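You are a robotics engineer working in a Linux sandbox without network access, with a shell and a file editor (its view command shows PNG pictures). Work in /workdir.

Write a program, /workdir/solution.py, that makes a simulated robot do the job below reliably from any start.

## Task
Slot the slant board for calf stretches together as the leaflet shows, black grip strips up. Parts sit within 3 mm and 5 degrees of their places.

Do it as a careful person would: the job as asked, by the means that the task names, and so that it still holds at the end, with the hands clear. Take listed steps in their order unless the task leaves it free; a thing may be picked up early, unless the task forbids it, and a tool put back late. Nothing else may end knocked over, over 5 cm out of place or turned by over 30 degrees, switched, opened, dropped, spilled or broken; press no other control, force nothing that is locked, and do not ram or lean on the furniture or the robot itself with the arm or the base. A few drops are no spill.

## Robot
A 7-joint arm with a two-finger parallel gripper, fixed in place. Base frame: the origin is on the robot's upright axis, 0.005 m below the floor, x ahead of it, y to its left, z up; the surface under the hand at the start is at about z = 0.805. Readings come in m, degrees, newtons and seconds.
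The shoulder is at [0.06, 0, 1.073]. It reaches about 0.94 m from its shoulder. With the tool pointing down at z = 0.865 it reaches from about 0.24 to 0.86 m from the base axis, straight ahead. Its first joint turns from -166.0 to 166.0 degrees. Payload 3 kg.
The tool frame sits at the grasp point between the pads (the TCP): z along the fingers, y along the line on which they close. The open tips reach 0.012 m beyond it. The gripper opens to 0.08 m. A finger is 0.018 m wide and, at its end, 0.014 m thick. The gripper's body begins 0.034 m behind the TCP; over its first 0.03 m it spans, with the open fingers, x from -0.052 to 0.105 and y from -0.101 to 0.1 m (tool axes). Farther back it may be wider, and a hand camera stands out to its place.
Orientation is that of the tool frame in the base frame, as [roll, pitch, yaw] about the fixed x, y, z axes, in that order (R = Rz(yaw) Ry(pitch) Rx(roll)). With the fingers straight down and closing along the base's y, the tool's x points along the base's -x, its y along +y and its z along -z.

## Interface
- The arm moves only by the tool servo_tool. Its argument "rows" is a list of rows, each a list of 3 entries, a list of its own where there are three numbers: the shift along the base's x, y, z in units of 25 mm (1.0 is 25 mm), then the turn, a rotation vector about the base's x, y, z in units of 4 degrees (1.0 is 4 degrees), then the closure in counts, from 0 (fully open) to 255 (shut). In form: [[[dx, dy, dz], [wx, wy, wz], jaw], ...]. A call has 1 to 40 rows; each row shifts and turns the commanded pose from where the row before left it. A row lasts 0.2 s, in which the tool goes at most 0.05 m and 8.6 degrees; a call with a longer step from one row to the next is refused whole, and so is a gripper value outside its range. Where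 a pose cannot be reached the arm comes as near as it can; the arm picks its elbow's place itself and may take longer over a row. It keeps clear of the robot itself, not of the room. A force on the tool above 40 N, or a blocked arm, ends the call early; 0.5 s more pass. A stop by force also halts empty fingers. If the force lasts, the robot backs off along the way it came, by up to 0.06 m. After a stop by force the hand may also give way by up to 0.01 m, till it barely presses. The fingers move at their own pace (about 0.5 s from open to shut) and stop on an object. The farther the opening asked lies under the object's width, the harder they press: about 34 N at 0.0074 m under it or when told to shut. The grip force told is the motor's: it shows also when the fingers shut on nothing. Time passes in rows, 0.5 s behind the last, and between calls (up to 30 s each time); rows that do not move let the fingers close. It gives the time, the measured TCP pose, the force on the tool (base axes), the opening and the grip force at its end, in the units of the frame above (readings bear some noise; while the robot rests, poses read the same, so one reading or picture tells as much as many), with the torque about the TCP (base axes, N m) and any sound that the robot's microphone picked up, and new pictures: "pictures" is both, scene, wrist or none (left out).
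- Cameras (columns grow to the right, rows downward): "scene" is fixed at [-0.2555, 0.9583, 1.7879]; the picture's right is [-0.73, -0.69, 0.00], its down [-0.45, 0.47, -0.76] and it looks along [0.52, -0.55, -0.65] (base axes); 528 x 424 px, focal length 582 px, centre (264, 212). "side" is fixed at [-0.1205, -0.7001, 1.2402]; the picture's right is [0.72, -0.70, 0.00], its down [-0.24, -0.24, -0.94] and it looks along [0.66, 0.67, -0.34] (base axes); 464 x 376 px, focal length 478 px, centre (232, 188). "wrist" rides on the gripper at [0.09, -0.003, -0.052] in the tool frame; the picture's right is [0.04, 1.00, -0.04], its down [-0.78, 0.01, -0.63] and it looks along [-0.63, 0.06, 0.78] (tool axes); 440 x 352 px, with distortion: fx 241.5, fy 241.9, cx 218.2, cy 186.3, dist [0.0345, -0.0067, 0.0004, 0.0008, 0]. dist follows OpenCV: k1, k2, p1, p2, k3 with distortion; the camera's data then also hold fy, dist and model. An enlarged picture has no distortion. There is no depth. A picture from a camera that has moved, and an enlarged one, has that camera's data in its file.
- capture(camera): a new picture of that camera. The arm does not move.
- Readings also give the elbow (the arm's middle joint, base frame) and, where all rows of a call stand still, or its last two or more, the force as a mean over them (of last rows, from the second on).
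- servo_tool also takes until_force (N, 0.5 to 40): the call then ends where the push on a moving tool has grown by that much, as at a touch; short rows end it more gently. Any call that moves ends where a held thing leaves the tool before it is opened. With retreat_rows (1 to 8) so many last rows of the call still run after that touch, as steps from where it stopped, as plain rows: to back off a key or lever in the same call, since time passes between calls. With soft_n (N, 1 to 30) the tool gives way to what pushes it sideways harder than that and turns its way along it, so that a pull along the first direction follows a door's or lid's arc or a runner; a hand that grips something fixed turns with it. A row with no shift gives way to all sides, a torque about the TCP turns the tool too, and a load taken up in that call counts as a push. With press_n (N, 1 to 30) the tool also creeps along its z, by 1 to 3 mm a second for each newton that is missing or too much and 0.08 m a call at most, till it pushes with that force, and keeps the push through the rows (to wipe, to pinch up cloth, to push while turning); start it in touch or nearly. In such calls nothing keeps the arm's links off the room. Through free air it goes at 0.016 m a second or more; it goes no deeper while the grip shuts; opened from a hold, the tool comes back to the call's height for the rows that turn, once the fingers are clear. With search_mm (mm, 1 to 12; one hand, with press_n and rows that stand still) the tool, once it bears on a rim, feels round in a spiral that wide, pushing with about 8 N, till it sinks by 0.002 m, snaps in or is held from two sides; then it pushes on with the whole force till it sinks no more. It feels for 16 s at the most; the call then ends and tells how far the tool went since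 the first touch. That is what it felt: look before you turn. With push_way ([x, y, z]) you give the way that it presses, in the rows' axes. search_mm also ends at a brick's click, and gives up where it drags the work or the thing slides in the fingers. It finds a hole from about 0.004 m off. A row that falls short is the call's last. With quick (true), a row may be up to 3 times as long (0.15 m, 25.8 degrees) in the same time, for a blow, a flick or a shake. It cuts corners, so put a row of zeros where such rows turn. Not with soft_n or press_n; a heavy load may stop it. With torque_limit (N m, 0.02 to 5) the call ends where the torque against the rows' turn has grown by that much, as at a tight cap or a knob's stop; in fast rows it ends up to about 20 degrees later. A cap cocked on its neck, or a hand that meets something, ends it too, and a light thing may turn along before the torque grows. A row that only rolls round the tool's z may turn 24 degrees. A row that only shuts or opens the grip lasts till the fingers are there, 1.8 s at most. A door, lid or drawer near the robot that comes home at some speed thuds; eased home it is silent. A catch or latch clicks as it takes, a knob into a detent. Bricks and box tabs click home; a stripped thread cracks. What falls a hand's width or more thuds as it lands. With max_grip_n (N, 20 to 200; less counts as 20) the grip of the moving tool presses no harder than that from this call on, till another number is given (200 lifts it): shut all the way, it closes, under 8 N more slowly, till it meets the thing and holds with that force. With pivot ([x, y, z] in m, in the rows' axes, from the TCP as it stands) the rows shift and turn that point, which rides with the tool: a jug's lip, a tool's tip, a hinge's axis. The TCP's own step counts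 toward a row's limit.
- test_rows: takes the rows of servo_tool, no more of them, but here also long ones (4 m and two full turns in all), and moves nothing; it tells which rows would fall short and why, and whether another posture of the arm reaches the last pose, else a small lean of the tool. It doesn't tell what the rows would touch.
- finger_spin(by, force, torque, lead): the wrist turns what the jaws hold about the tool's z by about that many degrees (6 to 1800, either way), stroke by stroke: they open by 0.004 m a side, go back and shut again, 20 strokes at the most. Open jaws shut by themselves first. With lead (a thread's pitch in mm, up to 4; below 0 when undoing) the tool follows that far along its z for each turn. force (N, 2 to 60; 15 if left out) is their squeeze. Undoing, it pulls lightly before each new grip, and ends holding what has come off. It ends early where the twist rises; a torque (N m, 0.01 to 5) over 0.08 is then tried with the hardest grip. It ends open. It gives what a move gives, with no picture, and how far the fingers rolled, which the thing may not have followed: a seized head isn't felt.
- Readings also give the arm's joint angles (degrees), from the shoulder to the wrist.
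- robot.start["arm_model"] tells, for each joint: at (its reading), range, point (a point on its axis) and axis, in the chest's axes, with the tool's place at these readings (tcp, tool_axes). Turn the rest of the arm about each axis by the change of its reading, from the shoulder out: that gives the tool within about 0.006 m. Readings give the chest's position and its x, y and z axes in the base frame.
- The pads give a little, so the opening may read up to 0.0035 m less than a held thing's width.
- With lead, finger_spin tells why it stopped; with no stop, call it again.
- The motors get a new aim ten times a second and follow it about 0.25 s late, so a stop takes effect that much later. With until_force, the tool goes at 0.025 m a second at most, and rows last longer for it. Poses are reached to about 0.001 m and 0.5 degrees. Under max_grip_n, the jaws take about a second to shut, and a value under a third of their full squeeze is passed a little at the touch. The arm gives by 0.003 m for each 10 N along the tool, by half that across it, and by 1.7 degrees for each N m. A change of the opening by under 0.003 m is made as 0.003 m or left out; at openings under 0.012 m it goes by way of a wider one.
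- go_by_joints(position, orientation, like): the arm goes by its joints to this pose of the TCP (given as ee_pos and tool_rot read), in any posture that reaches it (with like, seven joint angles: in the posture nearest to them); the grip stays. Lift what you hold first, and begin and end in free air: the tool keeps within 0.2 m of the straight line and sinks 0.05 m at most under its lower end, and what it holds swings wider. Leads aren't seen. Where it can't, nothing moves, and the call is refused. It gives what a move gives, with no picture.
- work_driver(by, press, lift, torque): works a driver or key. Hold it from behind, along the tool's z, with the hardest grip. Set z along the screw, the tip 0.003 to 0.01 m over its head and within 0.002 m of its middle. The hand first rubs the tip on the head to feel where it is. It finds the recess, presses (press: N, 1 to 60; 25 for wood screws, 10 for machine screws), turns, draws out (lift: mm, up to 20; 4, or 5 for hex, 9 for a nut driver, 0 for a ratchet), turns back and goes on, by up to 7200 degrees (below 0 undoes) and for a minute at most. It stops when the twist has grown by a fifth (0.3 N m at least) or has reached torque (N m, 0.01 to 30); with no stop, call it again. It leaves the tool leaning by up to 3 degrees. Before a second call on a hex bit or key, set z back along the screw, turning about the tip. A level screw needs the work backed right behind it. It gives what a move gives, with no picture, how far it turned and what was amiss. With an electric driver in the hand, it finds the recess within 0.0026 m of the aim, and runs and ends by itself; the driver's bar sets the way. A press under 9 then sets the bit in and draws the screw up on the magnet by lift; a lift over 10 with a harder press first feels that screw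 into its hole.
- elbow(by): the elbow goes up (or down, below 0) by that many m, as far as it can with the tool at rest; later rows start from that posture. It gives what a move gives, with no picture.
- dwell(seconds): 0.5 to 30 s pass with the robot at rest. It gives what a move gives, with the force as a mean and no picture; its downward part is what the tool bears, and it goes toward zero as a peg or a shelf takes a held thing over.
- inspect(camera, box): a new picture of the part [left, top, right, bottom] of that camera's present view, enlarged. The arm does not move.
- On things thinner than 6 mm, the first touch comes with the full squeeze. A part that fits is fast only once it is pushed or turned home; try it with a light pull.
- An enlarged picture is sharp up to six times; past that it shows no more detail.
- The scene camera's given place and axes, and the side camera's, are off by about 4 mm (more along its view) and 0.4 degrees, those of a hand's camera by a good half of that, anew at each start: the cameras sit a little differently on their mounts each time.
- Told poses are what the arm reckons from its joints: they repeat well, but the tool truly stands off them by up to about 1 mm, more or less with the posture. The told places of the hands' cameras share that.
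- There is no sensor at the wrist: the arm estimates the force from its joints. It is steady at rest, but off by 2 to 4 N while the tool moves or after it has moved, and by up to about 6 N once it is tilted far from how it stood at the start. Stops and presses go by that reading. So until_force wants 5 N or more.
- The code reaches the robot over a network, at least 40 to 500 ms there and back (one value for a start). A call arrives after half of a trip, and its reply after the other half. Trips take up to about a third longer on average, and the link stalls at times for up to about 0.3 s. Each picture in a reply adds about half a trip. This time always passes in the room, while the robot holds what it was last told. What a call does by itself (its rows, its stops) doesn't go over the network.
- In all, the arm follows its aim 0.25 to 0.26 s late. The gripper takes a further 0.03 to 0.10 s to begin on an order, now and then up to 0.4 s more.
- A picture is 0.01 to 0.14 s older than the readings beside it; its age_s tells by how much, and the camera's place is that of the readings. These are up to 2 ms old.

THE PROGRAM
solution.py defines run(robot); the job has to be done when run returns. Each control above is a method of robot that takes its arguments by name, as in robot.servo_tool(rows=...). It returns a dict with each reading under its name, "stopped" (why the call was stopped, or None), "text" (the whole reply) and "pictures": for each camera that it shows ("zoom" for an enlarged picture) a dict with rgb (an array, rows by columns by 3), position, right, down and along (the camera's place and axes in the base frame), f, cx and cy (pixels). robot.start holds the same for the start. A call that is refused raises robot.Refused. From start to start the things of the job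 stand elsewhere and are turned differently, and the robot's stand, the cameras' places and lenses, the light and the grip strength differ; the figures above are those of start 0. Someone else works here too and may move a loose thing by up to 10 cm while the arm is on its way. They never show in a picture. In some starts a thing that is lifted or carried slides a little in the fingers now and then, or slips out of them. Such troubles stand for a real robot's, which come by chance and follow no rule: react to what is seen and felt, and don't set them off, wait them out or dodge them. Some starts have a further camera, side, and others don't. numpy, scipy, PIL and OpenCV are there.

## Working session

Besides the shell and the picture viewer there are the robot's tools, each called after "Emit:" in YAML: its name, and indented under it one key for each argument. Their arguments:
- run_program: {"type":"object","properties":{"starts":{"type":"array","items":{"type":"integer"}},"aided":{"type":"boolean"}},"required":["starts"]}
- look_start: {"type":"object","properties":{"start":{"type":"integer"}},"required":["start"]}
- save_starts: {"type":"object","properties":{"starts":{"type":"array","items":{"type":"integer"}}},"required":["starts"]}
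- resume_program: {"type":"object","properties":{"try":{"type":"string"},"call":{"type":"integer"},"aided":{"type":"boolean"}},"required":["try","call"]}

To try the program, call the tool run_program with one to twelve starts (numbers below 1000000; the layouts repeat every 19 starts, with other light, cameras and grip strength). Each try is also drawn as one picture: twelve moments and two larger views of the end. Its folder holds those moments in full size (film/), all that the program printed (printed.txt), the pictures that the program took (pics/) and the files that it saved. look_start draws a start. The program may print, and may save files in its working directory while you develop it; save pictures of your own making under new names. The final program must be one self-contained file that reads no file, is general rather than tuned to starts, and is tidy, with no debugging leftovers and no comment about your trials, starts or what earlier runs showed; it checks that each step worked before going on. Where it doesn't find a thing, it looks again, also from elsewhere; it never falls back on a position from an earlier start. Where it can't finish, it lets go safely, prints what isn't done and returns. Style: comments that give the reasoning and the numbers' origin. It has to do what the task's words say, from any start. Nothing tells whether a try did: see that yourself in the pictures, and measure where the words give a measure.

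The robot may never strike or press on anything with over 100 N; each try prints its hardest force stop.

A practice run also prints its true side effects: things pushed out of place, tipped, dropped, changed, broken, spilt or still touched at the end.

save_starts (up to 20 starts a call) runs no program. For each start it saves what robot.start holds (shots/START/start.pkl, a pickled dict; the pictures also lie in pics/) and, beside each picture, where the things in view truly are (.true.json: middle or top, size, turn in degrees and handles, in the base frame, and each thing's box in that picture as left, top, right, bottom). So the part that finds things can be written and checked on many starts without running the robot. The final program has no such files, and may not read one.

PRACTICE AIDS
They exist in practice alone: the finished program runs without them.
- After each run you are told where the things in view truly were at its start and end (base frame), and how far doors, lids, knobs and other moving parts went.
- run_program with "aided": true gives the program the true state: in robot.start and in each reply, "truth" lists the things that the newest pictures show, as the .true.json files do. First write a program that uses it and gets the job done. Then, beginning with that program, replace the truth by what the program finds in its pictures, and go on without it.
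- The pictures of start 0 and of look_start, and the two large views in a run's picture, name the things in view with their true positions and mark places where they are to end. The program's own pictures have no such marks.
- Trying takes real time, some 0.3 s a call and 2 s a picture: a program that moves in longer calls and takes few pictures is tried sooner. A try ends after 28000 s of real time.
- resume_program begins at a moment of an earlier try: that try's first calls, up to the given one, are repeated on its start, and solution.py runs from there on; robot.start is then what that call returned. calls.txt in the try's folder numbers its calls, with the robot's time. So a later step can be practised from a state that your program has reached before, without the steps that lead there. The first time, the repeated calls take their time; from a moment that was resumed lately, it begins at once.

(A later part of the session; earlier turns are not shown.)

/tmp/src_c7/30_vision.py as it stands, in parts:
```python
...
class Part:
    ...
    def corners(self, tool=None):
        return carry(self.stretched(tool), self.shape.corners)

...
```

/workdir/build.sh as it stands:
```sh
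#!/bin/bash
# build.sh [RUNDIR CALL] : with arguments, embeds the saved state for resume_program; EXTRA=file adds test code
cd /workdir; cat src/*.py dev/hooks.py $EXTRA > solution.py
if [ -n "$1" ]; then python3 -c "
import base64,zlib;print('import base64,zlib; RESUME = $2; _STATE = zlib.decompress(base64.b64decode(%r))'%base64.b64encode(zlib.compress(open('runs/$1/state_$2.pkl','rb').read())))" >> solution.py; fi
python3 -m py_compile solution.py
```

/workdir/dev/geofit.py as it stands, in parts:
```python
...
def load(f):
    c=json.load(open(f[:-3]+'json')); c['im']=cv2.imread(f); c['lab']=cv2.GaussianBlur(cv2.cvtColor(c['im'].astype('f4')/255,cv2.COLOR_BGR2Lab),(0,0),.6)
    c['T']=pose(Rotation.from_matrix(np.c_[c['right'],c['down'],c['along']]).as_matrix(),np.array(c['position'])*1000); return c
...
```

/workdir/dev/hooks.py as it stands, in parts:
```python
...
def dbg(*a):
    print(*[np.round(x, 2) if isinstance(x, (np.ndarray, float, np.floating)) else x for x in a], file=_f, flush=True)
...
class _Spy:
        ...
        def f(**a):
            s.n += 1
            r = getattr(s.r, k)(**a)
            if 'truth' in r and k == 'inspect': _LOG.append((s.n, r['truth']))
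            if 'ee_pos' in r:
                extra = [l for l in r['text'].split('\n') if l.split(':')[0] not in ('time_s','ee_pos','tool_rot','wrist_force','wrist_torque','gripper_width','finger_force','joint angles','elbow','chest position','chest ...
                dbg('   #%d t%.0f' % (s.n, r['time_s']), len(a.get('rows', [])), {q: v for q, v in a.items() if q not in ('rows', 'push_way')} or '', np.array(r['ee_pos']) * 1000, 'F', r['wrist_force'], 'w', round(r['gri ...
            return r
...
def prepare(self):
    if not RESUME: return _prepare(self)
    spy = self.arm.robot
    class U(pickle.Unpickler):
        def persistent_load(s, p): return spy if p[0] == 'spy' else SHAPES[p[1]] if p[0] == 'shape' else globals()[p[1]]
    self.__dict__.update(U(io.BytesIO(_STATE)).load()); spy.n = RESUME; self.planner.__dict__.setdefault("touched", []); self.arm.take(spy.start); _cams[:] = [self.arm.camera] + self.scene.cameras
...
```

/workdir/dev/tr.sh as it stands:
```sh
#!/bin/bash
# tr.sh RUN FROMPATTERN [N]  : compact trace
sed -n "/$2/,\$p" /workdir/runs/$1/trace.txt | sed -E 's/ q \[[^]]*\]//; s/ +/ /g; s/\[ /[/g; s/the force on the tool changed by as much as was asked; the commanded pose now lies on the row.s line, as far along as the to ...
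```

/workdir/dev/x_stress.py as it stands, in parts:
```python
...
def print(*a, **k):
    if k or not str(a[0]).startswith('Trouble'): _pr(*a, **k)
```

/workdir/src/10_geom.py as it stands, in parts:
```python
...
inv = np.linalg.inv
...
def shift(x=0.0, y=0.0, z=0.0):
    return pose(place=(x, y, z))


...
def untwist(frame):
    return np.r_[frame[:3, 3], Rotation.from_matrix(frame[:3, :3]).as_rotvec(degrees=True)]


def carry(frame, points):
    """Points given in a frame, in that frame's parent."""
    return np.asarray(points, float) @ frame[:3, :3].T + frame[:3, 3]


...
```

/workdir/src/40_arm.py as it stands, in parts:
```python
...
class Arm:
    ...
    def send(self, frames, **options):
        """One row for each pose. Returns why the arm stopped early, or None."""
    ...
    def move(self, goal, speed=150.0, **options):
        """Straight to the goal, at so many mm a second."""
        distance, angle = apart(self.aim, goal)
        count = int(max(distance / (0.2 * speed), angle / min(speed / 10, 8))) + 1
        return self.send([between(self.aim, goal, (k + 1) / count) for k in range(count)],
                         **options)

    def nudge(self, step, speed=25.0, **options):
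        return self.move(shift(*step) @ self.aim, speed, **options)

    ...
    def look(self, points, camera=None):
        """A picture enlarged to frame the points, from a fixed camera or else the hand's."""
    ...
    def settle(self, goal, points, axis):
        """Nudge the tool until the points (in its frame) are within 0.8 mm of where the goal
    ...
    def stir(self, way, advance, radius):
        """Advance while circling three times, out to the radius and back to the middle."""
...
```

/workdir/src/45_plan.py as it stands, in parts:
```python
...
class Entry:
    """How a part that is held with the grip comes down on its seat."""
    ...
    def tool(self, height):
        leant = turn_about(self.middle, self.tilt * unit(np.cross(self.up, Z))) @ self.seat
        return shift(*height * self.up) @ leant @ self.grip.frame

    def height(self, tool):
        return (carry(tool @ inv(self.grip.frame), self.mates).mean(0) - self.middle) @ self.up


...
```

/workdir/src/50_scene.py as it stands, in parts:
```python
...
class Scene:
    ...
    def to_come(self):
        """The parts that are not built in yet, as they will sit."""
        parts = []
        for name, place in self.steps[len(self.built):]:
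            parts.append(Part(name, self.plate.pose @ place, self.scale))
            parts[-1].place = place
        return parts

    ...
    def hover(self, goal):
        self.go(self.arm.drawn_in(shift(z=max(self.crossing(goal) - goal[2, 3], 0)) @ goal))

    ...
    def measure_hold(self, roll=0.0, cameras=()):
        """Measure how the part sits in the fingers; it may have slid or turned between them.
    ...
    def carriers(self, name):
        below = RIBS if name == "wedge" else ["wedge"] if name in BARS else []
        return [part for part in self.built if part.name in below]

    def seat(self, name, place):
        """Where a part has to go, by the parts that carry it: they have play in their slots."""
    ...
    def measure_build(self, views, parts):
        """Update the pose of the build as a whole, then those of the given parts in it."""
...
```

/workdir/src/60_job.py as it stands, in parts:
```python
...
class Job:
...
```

Emit:
resume_program:
  try: "035_start126"
  call: 161
  aided: true

```text
start 126: the program crashed; ended at 379 s after 44 calls; force stops 0; side effects: none; picture: runs/036_start126/film.png
truly, at the start (base frame, m): base plate middle [0.317, 0.48, 0.81], turned -53.0 degrees; low cross rib middle [0.463, 0.318, 0.841], turned 131.0 degrees; tall cross rib middle [0.508, 0.266, 0.861], turned 131.0 degrees; wedge side middle [0.429, 0.608, 0.878], turned 137.0 degrees; wedge side middle [0.479, 0.662, 0.878], turned 137.0 degrees; heel bar middle [0.561, 0.198, 0.826], turned 146.0 degrees; tread slat middle [0.046, 0.766, 0.816], turned 129.0 degrees; tread slat middle [0.074, 0.705, 0.816], turned 134.0 degrees; tread slat middle [0.118, 0.658, 0.816], turned 128.0 degrees; tread slat middle [0.173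, 0.612, 0.816], turned 125.0 degrees; tread slat middle [0.674, 0.178, 0.816], turned 59.0 degrees; rib board middle [0.532, 0.238, 0.811], turned -49.0 degrees; add key middle [0.694, 0.328, 0.858], slid to -0.0 (shut 0.0, open 0.002); start key middle [0.721, 0.298, 0.858], slid to -0.0 (shut 0.0, open 0.002); hold timer middle [0.717, 0.294, 0.828], turned -48.0 degrees; clear key middle [0.748, 0.269, 0.858], slid to -0.0 (shut 0.0, open 0.002)
truly, at the end (base frame, m): base plate middle [0.337, 0.487, 0.81], turned -51.0 degrees; low cross rib middle [0.305, 0.528, 0.841], turned 130.0 degrees; tall cross rib middle [0.448, 0.758, 0.873], turned -51.0 degrees; wedge side middle [0.55, 0.722, 0.887], turned 126.0 degrees; wedge side middle [0.476, 0.648, 0.927], turned 131.0 degrees; heel bar middle [0.561, 0.198, 0.826], turned 146.0 degrees; tread slat middle [0.046, 0.766, 0.816], turned 129.0 degrees; tread slat middle [0.074, 0.705, 0.816], turned 134.0 degrees; tread slat middle [0.118, 0.658, 0.816], turned 128.0 degrees; tread slat middle [0.173, 0.612, 0.816], turned 125.0 degrees; tread slat middle [0.674, 0.179, 0.816], turned 60.0 degrees; wedge board middle [0.454, 0.635, 0.812], turned -43.0 degrees; slant board leaflet middle [0.644, 0.758, 0.932], turned -55.0 degrees; yoga block middle [0.26, 0.937, 0.837], turned 52.0 degrees; middle bench drawer middle [0.395, 0.536, 0.668], slid to 0.0 (shut 0.0, open 0.36); tread board middle [0.111, 0.692, 0.804], turned -53.0 degrees
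truly, parts that move: add key slides from 0 (shut) to 2 (open) mm: -0 at the start, -0 to -0 on the way, -0 at the end; start key slides from 0 (shut) to 2 (open) mm: -0 at the start, -0 to -0 on the way, -0 at the end; clear key slides from 0 (shut) to 2 (open) mm: -0 at the start, -0 to -0 on the way, -0 at the end; mat spray trigger turns from 0 (shut) to 20 (open) degrees: -0 at the start, -0 to -0 on the way, -0 at the end; middle bench drawer slides from 0 (shut) to 360 (open) mm: 0 at the start, 0 to 0 on the way, 0 at the end; right bench drawer slides from 0 (shut) to 360 (open) mm: 0 at the start, 0 to 0 on the way, 0 at the end
Trouble: the desk is not where the wedge was to be set down.
Traceback (most recent call last):
  File "solution.py", line 2464, in run
    try: _run(spy)
         ~~~~^^^^^
  File "solution.py", line 2390, in run
    done = job.work()
  File "solution.py", line 2511, in work
    for k, (dx, dy, m) in enumerate(TRIALS): trial(self, dx, dy, m, True)
                                             ~~~~~^^^^^^^^^^^^^^^^^^^^^^^
  File "solution.py", line 2489, in trial
    scene.measure_build(views, scene.carriers('wedge'))
    ~~~~~~~~~~~~~~~~~~~^^^^^^^^^^^^^^^^^^^^^^^^^^^^^^^^
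  File "solution.py", line 1746, in measure_build
    raise Trouble("the base plate has moved")
<run_path>.Trouble: the base plate has moved
```

```bash
cd /workdir; grep -E "TRIAL|turned|tall rib|TROUBLE|Error" runs/036_start126/trace.txt | tr -s ' ' | cut -c1-150 | paste - - - 
```

```text
 tall rib 0.76 [ 0.97 -0.27 0.02 0.2 0.14 -0.1 ]	 turned -0.25	TRIAL 0 0 (1.8, 1.8) [-0.2 -0.1 3.6] h1 0.1 h2 -0.8 x2 -0.8 F 0.4 -0.6 7.0
TROUBLE the desk is not where the wedge was to be set down	 for k, (dx, dy, m) in enumerate(TRIALS): trial(self, dx, dy, m, True)	
```

```bash
cd /workdir; dev/tr.sh 036_start126 '#169 ' 22 190; python3 - <<'EOF'
import pickle,numpy as np
L=pickle.load(open('/workdir/runs/036_start126/log.pkl','rb'))
print([v[0] for v in L['views']])
for n,T in L['truth'][3:8:3]:
    print(n)
    for t in T:
        if 'rib' in t['name'] or 'wedge s' in t['name']: print('  ',{k:v for k,v in t.items() if k not in('box',)})
EOF
```

```text
 #169 t299 2 [379.3 493.9 1014.5] F [1.9, -1.6, -3.7] w 12.5 27.0 lag [-0.2 0.6 1. ] [0. -0.1 0. ]
hold 0.91 [0.96, 0.83, 0.91] [-0.3 -0.26 -0.28 -0.07 -0.25 -0.03] [170, 171, 172]
 turned -0.25
 #173 t301 2 [379.8 493.5 1005.4] F [2.1, -0.1, -2.9] w 12.5 27.1 lag [-0.2 0.6 0.2] [-0.3 -0.3 -0. ]
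 #174 t302 3 [380.5 493.2 993.6] F [0.7, -1.3, -3.6] w 12.5 27.0 lag [0.5 0.3 0.4] [-0.3 -0.3 -0. ]
 #175 t308 26 [379.7 493.2 990.6] F [1.7, -2.5, -3.5] w 12.5 26.7 lag [-0.3 0.3 0.9] [-0.2 0.1 -0.2]
 #176 t311 14 {'until_force': 7} [379.7 493.2 951.1] F [1.0, -1.0, 0.4] w 12.5 27.0 lag [-0.3 0.3 2.6] [-0.3 -0.1 -0.2]
 #177 t317 26 [380.2 492.9 947.5] F [0.4, -2.6, -0.6] w 12.5 26.8 lag [0.2 -0. 2. ] [-0. 0.2 -0.1]
 #178 t318 3 [379.1 493.5 946.7] F [-0.6, -2.2, 7.0] w 12.5 26.9 lag [-0.9 0.6 5.2] [-0.2 -0.2 -0.1]
TRIAL 0 0 (1.8, 1.8) [-0.2 -0.1 3.6] h1 0.1 h2 -0.8 x2 -0.8 F 0.4 -0.6 7.0
 #179 t322 15 [379.9 493.6 1012.5] F [-0.9, -0.8, -8.6] w 12.8 26.6 lag [-0.1 0.7 0.8] [0.3 0.2 -0.1]
 #180 t323 2 [349.5 468.9 1015.2] F [3.7, 0.6, -5.2] w 13.3 27.6 lag [1.5 -0. 3.6] [0.4 -0.7 -0.5]
 #182 t325 5 [411. 517.1 1013.7] F [-1.7, -4.0, -6.2] w 12.5 27.7 lag [-1.1 0.2 2. ] [-0.6 0.7 0.2]
build 0.14 [1.52 0.85 -0.77 0. -0. -0.18] [181, 183]
 #184 t329 18 [387.9 446.7 1166.5] F [2.2, -0.7, -5.0] w 12.5 27.2 lag [-0.6 0.1 2.5] [-0.4 0. -0.1]
 #186 t331 5 [427.1 498.7 1166.4] F [0.3, -0.8, -4.5] w 12.5 27.2 lag [0.2 0.4 1.7] [0.2 -0. 0.1]
 #188 t333 8 [264.3 512.7 1165.3] F [1.8, -2.3, -5.0] w 12.5 26.6 lag [0.2 -0. 1.3] [0.1 0.1 -0.2]
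 #190 t335 5 [288.8 573.3 1165.7] F [1.1, -0.6, -5.1] w 12.5 27.0 lag [0.6 0.8 1. ] [0. -0.2 0. ]
found build 0.21 [3.86 1.22 1.44 -0. -0. -0.56]
found build 0.24 [113.15 -65.32 0.32 0.02 0.01 109.24]
found build 0.28 [187.1 -56.67 0.92 0.02 0.01 94.05]
found build 0.26 [88.12 -110.83 -0.23 0.02 0.01 97.33]
[163, 165, 167, 170, 171, 172, 181, 183, 185, 187, 189, 191, 193, 194, 195, 196]
170
   {'name': 'low cross rib', 'centre': [0.286, 0.522, 0.839], 'size': [0.013, 0.162, 0.061], 'yaw': 127.0, 'tilt': 2, 'foot_top_z': [0.808, 0.869]}
   {'name': 'tall cross rib', 'centre': [0.37, 0.408, 0.859], 'size': [0.013, 0.162, 0.102], 'yaw': 127.0, 'tilt': 0, 'foot_top_z': [0.808, 0.91]}
   {'name': 'wedge side', 'centre': [0.271, 0.445, 0.891], 'size': [0.274, 0.013, 0.141], 'yaw': -53.0, 'tilt': 0, 'foot_top_z': [0.821, 0.961]}
   {'name': 'wedge side', 'centre': [0.364, 0.515, 1.002], 'size': [0.274, 0.013, 0.141], 'yaw': -53.0, 'tilt': 0, 'foot_top_z': [0.931, 1.073]}
   {'name': 'rib board', 'centre': [0.532, 0.238, 0.811], 'size': [0.274, 0.216, 0.023], 'yaw': -49.0, 'tilt': 0, 'foot_top_z': [0.799, 0.823]}
181
   {'name': 'low cross rib', 'centre': [0.286, 0.524, 0.84], 'size': [0.013, 0.162, 0.061], 'yaw': 127.0, 'tilt': 6, 'foot_top_z': [0.808, 0.872]}
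   {'name': 'tall cross rib', 'centre': [0.34, 0.393, 0.916], 'size': [0.013, 0.162, 0.102], 'yaw': 117.0, 'tilt': 10, 'foot_top_z': [0.858, 0.973]}
   {'name': 'wedge side', 'centre': [0.251, 0.45, 0.929], 'size': [0.274, 0.013, 0.141], 'yaw': -67.0, 'tilt': 10, 'foot_top_z': [0.839, 1.019]}
   {'name': 'wedge side', 'centre': [0.335, 0.49, 1.003], 'size': [0.274, 0.013, 0.141], 'yaw': -54.0, 'tilt': 3, 'foot_top_z': [0.931, 1.075]}
   {'name': 'rib board', 'centre': [0.532, 0.238, 0.811], 'size': [0.274, 0.216, 0.023], 'yaw': -49.0, 'tilt': 0, 'foot_top_z': [0.799, 0.823]}
```

```bash
cd /workdir; cat > dev/x_gate.py <<'EOF'

def helix(arm, entry, advance, rx, ry, rows=38, per=8):
    n = np.arange(1, rows + 1); k = np.interp(n, [0, 2, rows - 6, rows], [0, 1, 1, 0]); a = 2 * np.pi * n / per
    return arm.send([shift(*(entry.seat[:3, :3] @ v)) @ arm.aim for v in np.c_[rx * k * np.cos(a), ry * k * np.sin(a), -advance * n / rows]])
def trial(self, dx, dy, method):
    arm, scene = self.arm, self.scene
    entry, views = self.entry(), []
    for side in (-1, 1):
        arm.move(shift(*40 * side * entry.seat[:3, 1]) @ shift(z=entry.gates[0] + 20) @ entry.seat @ entry.grip.frame, 100)
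        views.append(arm.look(scene.plate.corners()))
    scene.measure_build(views, scene.carriers('wedge'))
    entry = self.entry(); arm.move(entry.tool(entry.gates[0] + 40)); arm.move(entry.tool(entry.gates[0] + 22), 60)
    before = scene.held.pose; scene.measure_hold(self.move.grip.roll, scene.cameras)
    turned = untwist(inv(before) @ scene.held.pose)[4]
    entry = self.entry(); entry = Entry(scene.to_come()[0], entry.seat @ shift(dx, dy), entry.grip, 'x'); up = entry.up
    clear = entry.gates[0] + 1.5; g = 42.5 * scene.scale; low = 46 * scene.scale
    arm.move(entry.tool(clear + 12), 25); arm.move(entry.tool(clear), 20)
    arm.settle(entry.tool(clear), carry(inv(entry.grip.frame), entry.mates), up)
    out = []
    def at(w):
        p = ((carry(arm.pose @ inv(entry.grip.frame), entry.mates) - carry(entry.seat, entry.mates)) @ entry.seat[:3, :3]).mean(0) + (dx, dy, -g)
        out.append('%s %.1f(%.1f)' % (w, p[2], entry.height(arm.pose) - entry.height(arm.aim))); return p
    at('c'); arm.stir(-up, 3.5, 1.8); at('s')
    for _ in range(3):
        if entry.height(arm.aim) > low + 3: arm.nudge((low + 0.5 - entry.height(arm.aim)) * up, 15, until_force=7)
    if at('n')[2] < 10:
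        for adv, rx, ry, rows in method:
            helix(arm, entry, adv, rx, ry, rows); at('h')
        arm.nudge(-3 * up, 8)
    p = at('e')
    dbg('TRIAL', dx, dy, method[-1][1:3], 'turned %.1f' % turned, *out, 'IN' if p[2] < -3 else 'STUCK')
    rise = entry.gates[0] + 3 - entry.height(arm.aim)
    helix(arm, entry, -rise, 1.2, 1.2, max(int(rise), 10), 4); arm.nudge(17 * up)
def work(self):
    self.prepare(); scene = self.scene
    scene.hover(self.entry().tool(0)); scene.measure_hold()
    try:
        for t in TRIALS: trial(self, *t)
    except Trouble as e: dbg('TROUBLE', e)
    return True
Job.work = work; Job.leave = lambda self: None; Scene.find_build = lambda *a: None
A = [(3, 1.5, 1.8, 24), (3.8, 1.8, 1.8, 38)]; B = [(3, 1.5, 1.8, 24), (3.8, 3.8, 2, 38)]
TRIALS = [(dx, 0, m) for dx in (0, -1.3, 1.3, -2.6, 2.6) for m in (A, B)]
EOF
EXTRA=dev/x_gate.py ./build.sh 035_start126 161
```

```text
(no output)
```

Emit:
resume_program:
  try: "035_start126"
  call: 161
  aided: true

```text
start 126: the program ran to its end; ended at 342 s after 25 calls; force stops 0; side effects: sb side is still touched; picture: runs/037_start126/film.png
truly, at the start (base frame, m): base plate middle [0.317, 0.48, 0.81], turned -53.0 degrees; low cross rib middle [0.463, 0.318, 0.841], turned 131.0 degrees; tall cross rib middle [0.508, 0.266, 0.861], turned 131.0 degrees; wedge side middle [0.429, 0.608, 0.878], turned 137.0 degrees; wedge side middle [0.479, 0.662, 0.878], turned 137.0 degrees; heel bar middle [0.561, 0.198, 0.826], turned 146.0 degrees; tread slat middle [0.046, 0.766, 0.816], turned 129.0 degrees; tread slat middle [0.074, 0.705, 0.816], turned 134.0 degrees; tread slat middle [0.118, 0.658, 0.816], turned 128.0 degrees; tread slat middle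 [0.173, 0.612, 0.816], turned 125.0 degrees; tread slat middle [0.674, 0.178, 0.816], turned 59.0 degrees; rib board middle [0.532, 0.238, 0.811], turned -49.0 degrees; add key middle [0.694, 0.328, 0.858], slid to -0.0 (shut 0.0, open 0.002); start key middle [0.721, 0.298, 0.858], slid to -0.0 (shut 0.0, open 0.002); hold timer middle [0.717, 0.294, 0.828], turned -48.0 degrees; clear key middle [0.748, 0.269, 0.858], slid to -0.0 (shut 0.0, open 0.002)
truly, at the end (base frame, m): base plate middle [0.318, 0.482, 0.81], turned -52.0 degrees; low cross rib middle [0.308, 0.537, 0.851], turned 133.0 degrees; tall cross rib middle [0.403, 0.437, 0.906], turned 130.0 degrees; wedge side middle [0.294, 0.468, 0.917], turned -47.0 degrees; wedge side middle [0.395, 0.539, 1.002], turned -53.0 degrees; heel bar middle [0.561, 0.198, 0.826], turned 146.0 degrees; tread slat middle [0.046, 0.766, 0.816], turned 129.0 degrees; tread slat middle [0.074, 0.705, 0.816], turned 134.0 degrees; tread slat middle [0.118, 0.658, 0.816], turned 128.0 degrees; tread slat middle [0.173, 0.612, 0.816], turned 125.0 degrees; tread slat middle [0.674, 0.178, 0.816], turned 59.0 degrees; wedge board middle [0.454, 0.635, 0.812], turned -43.0 degrees; slant board leaflet middle [0.62, 0.741, 0.932], turned -49.0 degrees; middle bench drawer middle [0.395, 0.536, 0.668], slid to 0.0 (shut 0.0, open 0.36); rib board middle [0.532, 0.238, 0.811], turned -49.0 degrees; tread board middle [0.111, 0.692, 0.804], turned -53.0 degrees
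truly, parts that move: add key slides from 0 (shut) to 2 (open) mm: -0 at the start, -0 to -0 on the way, -0 at the end; start key slides from 0 (shut) to 2 (open) mm: -0 at the start, -0 to -0 on the way, -0 at the end; clear key slides from 0 (shut) to 2 (open) mm: -0 at the start, -0 to -0 on the way, -0 at the end; middle bench drawer slides from 0 (shut) to 360 (open) mm: 0 at the start, 0 to 0 on the way, 0 at the end
The slant board is put together.
```

```bash
cd /workdir; grep -E "TRIAL|TROUBLE|Error" runs/037_start126/trace.txt | tr -s ' ' | cut -c1-170
```

```text
TRIAL 0 0 (1.8, 1.8) turned -0.3 c 46.9(0.7) s 43.3(0.6) n 5.2(1.0) h 3.0(1.8) h -0.4(2.3) e -0.8(4.8) STUCK
TROUBLE the base plate has moved
```

```bash
cd /workdir && wc -l src/*.py dev/hooks.py && cat build.sh && cat src/10_geom.py src/20_parts.py
```

```text
    90 src/10_geom.py
   292 src/20_parts.py
   397 src/30_vision.py
   227 src/35_find.py
   239 src/40_arm.py
   175 src/45_plan.py
   363 src/50_scene.py
   238 src/55_planner.py
   379 src/60_job.py
    76 dev/hooks.py
  2476 total
#!/bin/bash
# build.sh [RUNDIR CALL] : with arguments, embeds the saved state for resume_program; EXTRA=file adds test code
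cd /workdir; cat src/*.py dev/hooks.py $EXTRA > solution.py
if [ -n "$1" ]; then python3 -c "
import base64,zlib;print('import base64,zlib; RESUME = $2; _STATE = zlib.decompress(base64.b64decode(%r))'%base64.b64encode(zlib.compress(open('runs/$1/state_$2.pkl','rb').read())))" >> solution.py; fi
python3 -m py_compile solution.py
import collections
import contextlib
import functools
import itertools

import cv2
import numpy as np
from scipy.optimize import least_squares
from scipy.spatial import ConvexHull
from scipy.spatial.transform import Rotation

# --------------------------------------------------------------------------------------
# Poses: 4 x 4 matrices. The whole program reckons in millimetres and degrees.
# --------------------------------------------------------------------------------------

X, Y, Z = np.eye(3)
inv = np.linalg.inv
norm = np.linalg.norm


def pose(axes=np.eye(3), place=(0, 0, 0)):
    result = np.eye(4)
    result[:3, :3], result[:3, 3] = axes, place
    return result


def shift(x=0.0, y=0.0, z=0.0):
    return pose(place=(x, y, z))


def turn(vector):
    """Rotation by a rotation vector."""
    return pose(cv2.Rodrigues(np.radians(np.asarray(vector, float)))[0])


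def turn_about(point, vector):
    return shift(*point) @ turn(vector) @ shift(*-point)


def twist(six):
    """Pose from a shift and a rotation vector."""
    return shift(*six[:3]) @ turn(six[3:])


def twists(sixes):
    frames = np.tile(np.eye(4), (len(sixes), 1, 1))
    frames[:, :3, :3] = Rotation.from_rotvec(sixes[:, 3:], degrees=True).as_matrix()
    frames[:, :3, 3] = sixes[:, :3]
    return frames


def untwist(frame):
    return np.r_[frame[:3, 3], Rotation.from_matrix(frame[:3, :3]).as_rotvec(degrees=True)]


def carry(frame, points):
    """Points given in a frame, in that frame's parent."""
    return np.asarray(points, float) @ frame[:3, :3].T + frame[:3, 3]


def unit(vectors):
    return vectors / np.maximum(norm(vectors, axis=-1, keepdims=True), 1e-9)


def dot(a, b):
    return (a * b).sum(-1)


def bearing(vector):
    return np.degrees(np.arctan2(vector[1], vector[0]))


def wrap(angle):
    return (angle + 180) % 360 - 180


def apart(a, b):
    """Distance and angle between two poses."""
    six = untwist(inv(a) @ b)
    return norm(six[:3]), norm(six[3:])


def close(a, b, distance, angle):
    return np.less(apart(a, b), (distance, angle)).all()


def lean(frame):
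    """Angle between a frame's z and the upright."""
    return np.degrees(np.arccos(np.clip(frame[2, 2], -1, 1)))


# --------------------------------------------------------------------------------------
# The kit. Sizes are nominal (measured in calibrated pictures); all parts share one scale,
# which is measured on the plate. In a part's frame x is its length, y the way that the
# jaws close on it, and z up.
# --------------------------------------------------------------------------------------

PLATE = (145.0, 85.0, 20.0)     # half length, half width, thickness
BOARD = 6.0                     # half thickness of ribs and wedges
CUT = 6.5                       # half width of every slot and notch
TAB = 12.0                      # depth of a rib's tab
GAUGE = 55.0                    # notches and holes lie this far from a part's middle
BEVEL = 0.4                     # radius of the parts' edges
# Rib: place of its slot on the plate, half length of the tab, height, depth of notches.
RIBS = {"tall rib": (85.0, 36.0, 85.0, 42.5), "low rib": (-50.0, 22.0, 46.0, 23.0)}
WEDGE_HALF, WEDGE_LOW, SLOPE = 130.0, 33.7, 20.0
WEDGE_NOTCHES = ((-50.0, 23.0), (85.0, 43.0))       # place and height
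PEGS = (16.0, 56.0, 106.0, 156.0, 206.0, 256.0)     # along the slope, from its low end
PEG_RADIUS, PEG_LENGTH, HOLE_RADIUS = 3.95, 12.0, 4.7
BARS = {"heel bar": (80.0, 13.0, 34.0), "slat": (80.0, 18.0, 16.0)}   # like PLATE
STRIP = (44.0, 11.0)            # half length and half width of a slat's grip strip
FELT = 8.0                      # thickness of the felt boards that parts are laid out on


def on_slope(along):
    """Frame on a wedge's sloping edge: x uphill, z along the pegs."""
    return shift(-WEDGE_HALF, 0, WEDGE_LOW) @ turn(-SLOPE * Y) @ shift(along)


def slope_height(x):
    return WEDGE_LOW + (x + WEDGE_HALF) * np.tan(np.radians(SLOPE))


def rectangle(u0, u1, v0, v1):
    return [(u0, v0), (u1, v0), (u1, v1), (u0, v1)]


def box(xs, ys, zs):
    return np.array(list(itertools.product(xs, ys, zs)), float)


def hull(corners):
    """Planes (outward normal, offset) that bound a convex solid."""
    return np.unique(ConvexHull(corners).equations.round(6), axis=0)


def crossings(points, ways, planes, skin=0.0):
    """Where lines enter and leave a convex solid. Those that miss it leave before they enter."""
    outside = points @ planes[:, :3].T + planes[:, 3] + skin
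    rate = ways @ planes[:, :3].T
    rate[abs(rate) < 1e-9] = 1e-9
    crossing = -outside / rate
    return np.where(rate < 0, crossing, -np.inf).max(-1), np.where(rate > 0, crossing, np.inf).min(-1)


def passage(points, way, solids):
    """Where lines first enter and last leave the solids; far out of bounds if they don't."""
    enter, leave = np.swapaxes([crossings(points, way, planes) for planes in solids], 0, 1)
    return np.where(enter < leave, enter, 1e3).min(0), np.where(enter < leave, leave, -1e3).max(0)


def hidden(points, eye, solids, skin=0.35):
    """Which points have one of the convex solids between them and the eye.

    The solids are shrunk by a skin, so that they don't hide their own near side."""
    result = np.zeros(len(points), bool)
    for planes in solids:
        enter, leave = crossings(points, eye - points, planes, skin)
        result |= enter.clip(0) < leave.clip(max=1)
    return result


def depth_in(points, solids):
    """How deep each point lies in the solids (below 0: at least that far outside)."""
    return np.max([-(points @ p[:, :3].T + p[:, 3]).max(-1) for p in solids], axis=0)


# Kinds of edge. Any straight line in the room passes for a lengthwise edge; a part is told
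# by its short and round ones. Creases (between two faces that both show) may be faint.
LONG, SHORT, ROUND, CREASE = range(4)
WALNUT, PALE, TEAL, BLACK = range(4)


class Shape:
    """What a camera can see of a part: points on its edges and on its coloured faces."""

    SPACING = 2.5

    def __init__(self):
        # An edge point is a row: place, tangent, the normals of its two faces, the way to
        # its darker side if that is known, the signed radius if it is a peg's outline, and
        # its kind.
        self.edges = np.zeros((0, 17))
        self.patches = np.zeros((0, 6))     # place and normal
        self.colours = np.zeros(0, int)
        self.solids, self.pegs, self.lines = [], [], []
        self.corners = np.zeros((0, 3))

    def line(self, start, end, face_a, face_b, dark=0 * Z, radius=0.0):
        start, end = np.array(start, float), np.array(end, float)
        length = norm(end - start)
        # Corners blur into the next edge, so the points keep 1.5 mm from them.
        along = np.linspace(1.5, length - 1.5, max(int(length / self.SPACING), 3))
        kind = ROUND if radius else LONG if abs(end - start)[0] > 30 else SHORT
        if length > 40:
            self.lines.append((start, end, np.add(face_a, face_b)))
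        rest = np.r_[unit(end - start), face_a, face_b, dark, radius, kind]
        points = start + along[:, None] * unit(end - start)
        self.edges = np.r_[self.edges, np.c_[points, np.tile(rest, (len(along), 1))]]

    def outline(self, profile, half):
        """Edges of a board cut to an anticlockwise profile in x and z."""
        points = np.array([(x, 0, z) for x, z in profile], float)
        ends = np.roll(points, -1, axis=0)
        normals = np.cross(unit(ends - points), -Y)
        for i, (point, end) in enumerate(zip(points, ends)):
            self.line(point - half * Y, point + half * Y, normals[i], normals[i - 1])
            for side in (-Y, Y):
                self.line(point + half * side, end + half * side, normals[i], side)

    def block(self, profile, half):
        corners = np.array([(x, y, z) for x, z in profile for y in (-half, half)], float)
        self.solids.append(hull(corners))
        self.corners = np.r_[self.corners, corners]

    def dark_rectangle(self, x, half_x, half_y):
        corners = [(u, v, 0) for u, v in rectangle(x - half_x, x + half_x, -half_y, half_y)]
        for start, end in zip(corners, corners[1:] + corners[:1]):
            self.line(start, end, Z, Z, np.cross(Z, unit(np.subtract(end, start))))

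    def hole(self, x, z, face):
        angles = np.arange(20) * np.pi / 10
        out = np.c_[np.cos(angles), np.sin(angles), 0 * angles]
        rim = np.c_[(x, 0, z) + HOLE_RADIUS * out, np.cross(Z, out),
                    np.tile(np.r_[face, face], (20, 1)), -out,
                    np.tile([0, ROUND], (20, 1))]
        self.edges = np.r_[self.edges, rim]

    def paint(self, colour, normal, points):
        rows = np.c_[points, np.tile(normal, (len(points), 1))]
        self.patches = np.r_[self.patches, rows]
        self.colours = np.r_[self.colours, [colour] * len(points)]

    def edges_from(self, eye):
        """The edge points that show from the eye, their tangents, dark sides and kinds."""
        points, tangents, face_a, face_b, dark, radius, kind = np.split(
            self.edges, (3, 6, 9, 12, 15, 16), axis=1)
        sight = unit(eye - points)
        across = unit(np.cross(tangents, sight))
        facing_a, facing_b, ridge = dot(face_a, sight), dot(face_b, sight), face_a + face_b
        rim = facing_a * facing_b < 0
        crease = ~rim & (dot(face_a, face_b) < 0.9)
        outward = across * np.sign(dot(across, ridge))[:, None]
        points = points + across * radius
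        # A crease next to a face seen edge-on can't be told from that face's outline.
        shows = rim | (radius[:, 0] != 0) | (np.minimum(facing_a, facing_b) > 0.22)
        shows &= abs(dot(tangents, sight)) < 0.93
        shows[shows] = ~hidden(points[shows], eye, self.solids)
        points = points + BEVEL * (rim[:, None] * (outward - ridge)
                                   - 0.3 * crease[:, None] * ridge)
        kind = np.where(crease, CREASE, kind[:, 0])
        return points[shows], tangents[shows], dark[shows], kind[shows]


def plate_shape():
    """Origin in the middle of the top; x leads away from the teal stripe."""
    length, width, thickness = PLATE
    shape = Shape()
    shape.outline(rectangle(-length, length, -thickness, 0), width)
    shape.block(rectangle(-length, length, -thickness, 0), width)
    # Its foot melts into its shadow; of the long top edges every third point is enough.
    shape.edges = shape.edges[shape.edges[:, 2] > -thickness][::3]
    for x, tab, _, _ in RIBS.values():
        shape.dark_rectangle(x, CUT, tab + 0.5)
    shape.line((-134.3, -width, 0), (-134.3, width, 0), Z, Z)
    shape.paint(TEAL, Z, box([-139.5], np.linspace(-75, 75, 12), [0]))
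    shape.paint(WALNUT, Z, box([-120, -80, -20, 45, 110, 135], [-75, 0, 75], [0]))
    return shape


def rib_shape(name):
    """Origin in the middle of the shoulders, which come to rest on the plate."""
    _, tab, top, depth = RIBS[name]
    end, inner, outer, floor = 77.0, GAUGE - CUT, GAUGE + CUT, top - depth
    half = [(tab, -TAB), (tab, 0), (end, 0), (end, top), (outer, top), (outer, floor),
            (inner, floor), (inner, top)]
    shape = Shape()
    shape.outline(half + [(-x, z) for x, z in half[::-1]], BOARD)
    for limits in ((-end, end, 0, floor), (-inner, inner, 0, top), (outer, end, 0, top),
                   (-end, -outer, 0, top), (-tab, tab, -TAB, floor)):
        shape.block(rectangle(*limits), BOARD)
    xs = [-70, -40, -20, 0, 20, 40, 70]
    shape.paint(WALNUT, Z, box(xs, [0], [top]))
    for side in (-1, 1):
        shape.paint(WALNUT, side * Y, box(xs, [side * BOARD], [10, top - 8]))
    return shape


def wedge_shape():
    """Origin in the middle of the foot; x leads to the high end."""
    end = WEDGE_HALF
    (low_x, low_z), (high_x, high_z) = WEDGE_NOTCHES
    profile = [(-end, 0)]
    for x, z in WEDGE_NOTCHES:
        profile += [(x - CUT, 0), (x - CUT, z), (x + CUT, z), (x + CUT, 0)]
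    shape = Shape()
    shape.outline(profile + [(end, 0), (end, slope_height(end)), (-end, WEDGE_LOW)], BOARD)
    for x0, x1, z in ((-end, low_x - CUT, 0), (low_x + CUT, high_x - CUT, 0),
                      (high_x + CUT, end, 0), (-end, 0, low_z), (0, end, high_z)):
        shape.block([(x0, z), (x1, z), (x1, slope_height(x1)), (x0, slope_height(x0))], BOARD)
    for along in PEGS:
        # The last 2 mm of a peg are tapered.
        foot, neck, tip = carry(on_slope(along), box([0], [0], [0, 10, PEG_LENGTH]))
        shape.corners = np.r_[shape.corners, [tip]]
        sides = [-PEG_RADIUS, PEG_RADIUS]
        shape.pegs.append(hull(carry(on_slope(along), box(sides, sides, [0, PEG_LENGTH]))))
        for side in (-1, 1):
            shape.line(foot, neck, 0 * Z, 0 * Z, radius=side * PEG_RADIUS)
    xs = np.array([-120, -95, -70, -25, 5, 35, 60, 105, 122])
    shape.paint(PALE, on_slope(0)[:3, 2], np.c_[xs, 0 * xs, slope_height(xs)])
    for side in (-1, 1):
        for zs in (0 * xs + 10, slope_height(xs) - 10):
            shape.paint(PALE, side * Y, np.c_[xs, 0 * xs + side * BOARD, zs])
    return shape


def bar_shape(name):
    """Origin in the middle of the top."""
    length, width, height = BARS[name]
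    shape = Shape()
    shape.outline(rectangle(-length, length, -height, 0), width)
    shape.block(rectangle(-length, length, -height, 0), width)
    for x in (-GAUGE, GAUGE):
        shape.hole(x, 0, Z)
        shape.hole(x, -height, -Z)
    colour = PALE if name == "slat" else TEAL
    xs, ys = [-72, -40, -20, 0, 20, 40, 72], [-width / 2, width / 2]
    if name == "slat":
        shape.dark_rectangle(0, *STRIP)
        shape.paint(BLACK, Z, box([-36, -18, 0, 18, 36], [-5, 5], [0]))
        shape.paint(PALE, Z, box([-72, -64, 64, 72], ys, [0]))
        shape.paint(PALE, Z, box([-30, 0, 30], [-14.5, 14.5], [0]))
    else:
        shape.paint(colour, Z, box(xs, ys, [0]))
    shape.paint(colour, -Z, box(xs, ys, [-height]))
    for side in (-1, 1):
        shape.paint(colour, side * Y, box(xs, [side * width], [-height / 2]))
    return shape


SHAPES = {"plate": plate_shape(), "wedge": wedge_shape(),
          **{name: rib_shape(name) for name in RIBS},
          **{name: bar_shape(name) for name in BARS}}

# The hand, in the tool's frame. A finger is 14.5 thick over its last 18 mm, then it flares.
TIP, FINGER, FINGER_HALF_WIDTH, FULLY_OPEN = 12.0, 14.5, 9.0, 80.0
FINGERTIP = box([-FINGER_HALF_WIDTH, FINGER_HALF_WIDTH], [0], [TIP])
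PAD = box(range(-8, 9, 2), [0], range(-5, 12, 2))   # a point for every 4 square mm
# The camera on its stalk, with the 6 mm by which it may sit off on its bracket.
CAMERA_BLOCK = np.r_[box([64, 120], [-26, 26], [-87, -37]), box([28], [0], [-92])]


def hand_blocks(opening):
    """Corners of the convex blocks that make up body, wrist, the box on the hand's back and
    the fingers."""
    blocks = [np.r_[box([-21, 21], [-102, 102], [-34]), box([-32, 32], [-103, 103], [-85, -105])],
              box([-55, 55], [-55, 55], [-260, -105]), box([-54, -20], [-46, 46], [-70, -41])]
    for side in (-1, 1):
        pad, xs = opening / 2, [-FINGER_HALF_WIDTH, FINGER_HALF_WIDTH]
        tip_ys = [side * pad, side * (pad + FINGER)]
        blocks.append(box(xs, tip_ys, [TIP - 19, TIP]))
        blocks.append(np.r_[box(xs, tip_ys, [TIP - 19]),
                            box([-11, 11], [side * (pad + 10), side * (pad + 27)], [-36, -24])])
    return blocks


def skin_points(corners, spacing):
    """Points all over a convex block."""
    points = []
    for triangle in corners[ConvexHull(corners).simplices]:
        steps = np.linspace(0, 1, int(norm(triangle - np.roll(triangle, 1, 0), axis=1).max() / spacing) + 2)
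        shares = box(steps, steps, [0])[:, :2]
        points.append(triangle[0] + shares[shares.sum(1) < 1.001] @ (triangle[1:] - triangle[0]))
    points = np.concatenate(points)
    return np.r_[corners, points[np.unique(points // spacing, axis=0, return_index=True)[1]]]


@functools.lru_cache(maxsize=None)
def hand_points(opening):
    """Points all over the hand and its camera; close together on the fingers."""
    return np.concatenate([skin_points(block, np.interp(block[:, 2].max(), (-105, -40, -7), (20, 8, 4.5)))
                           for block in hand_blocks(opening) + [CAMERA_BLOCK]])
```

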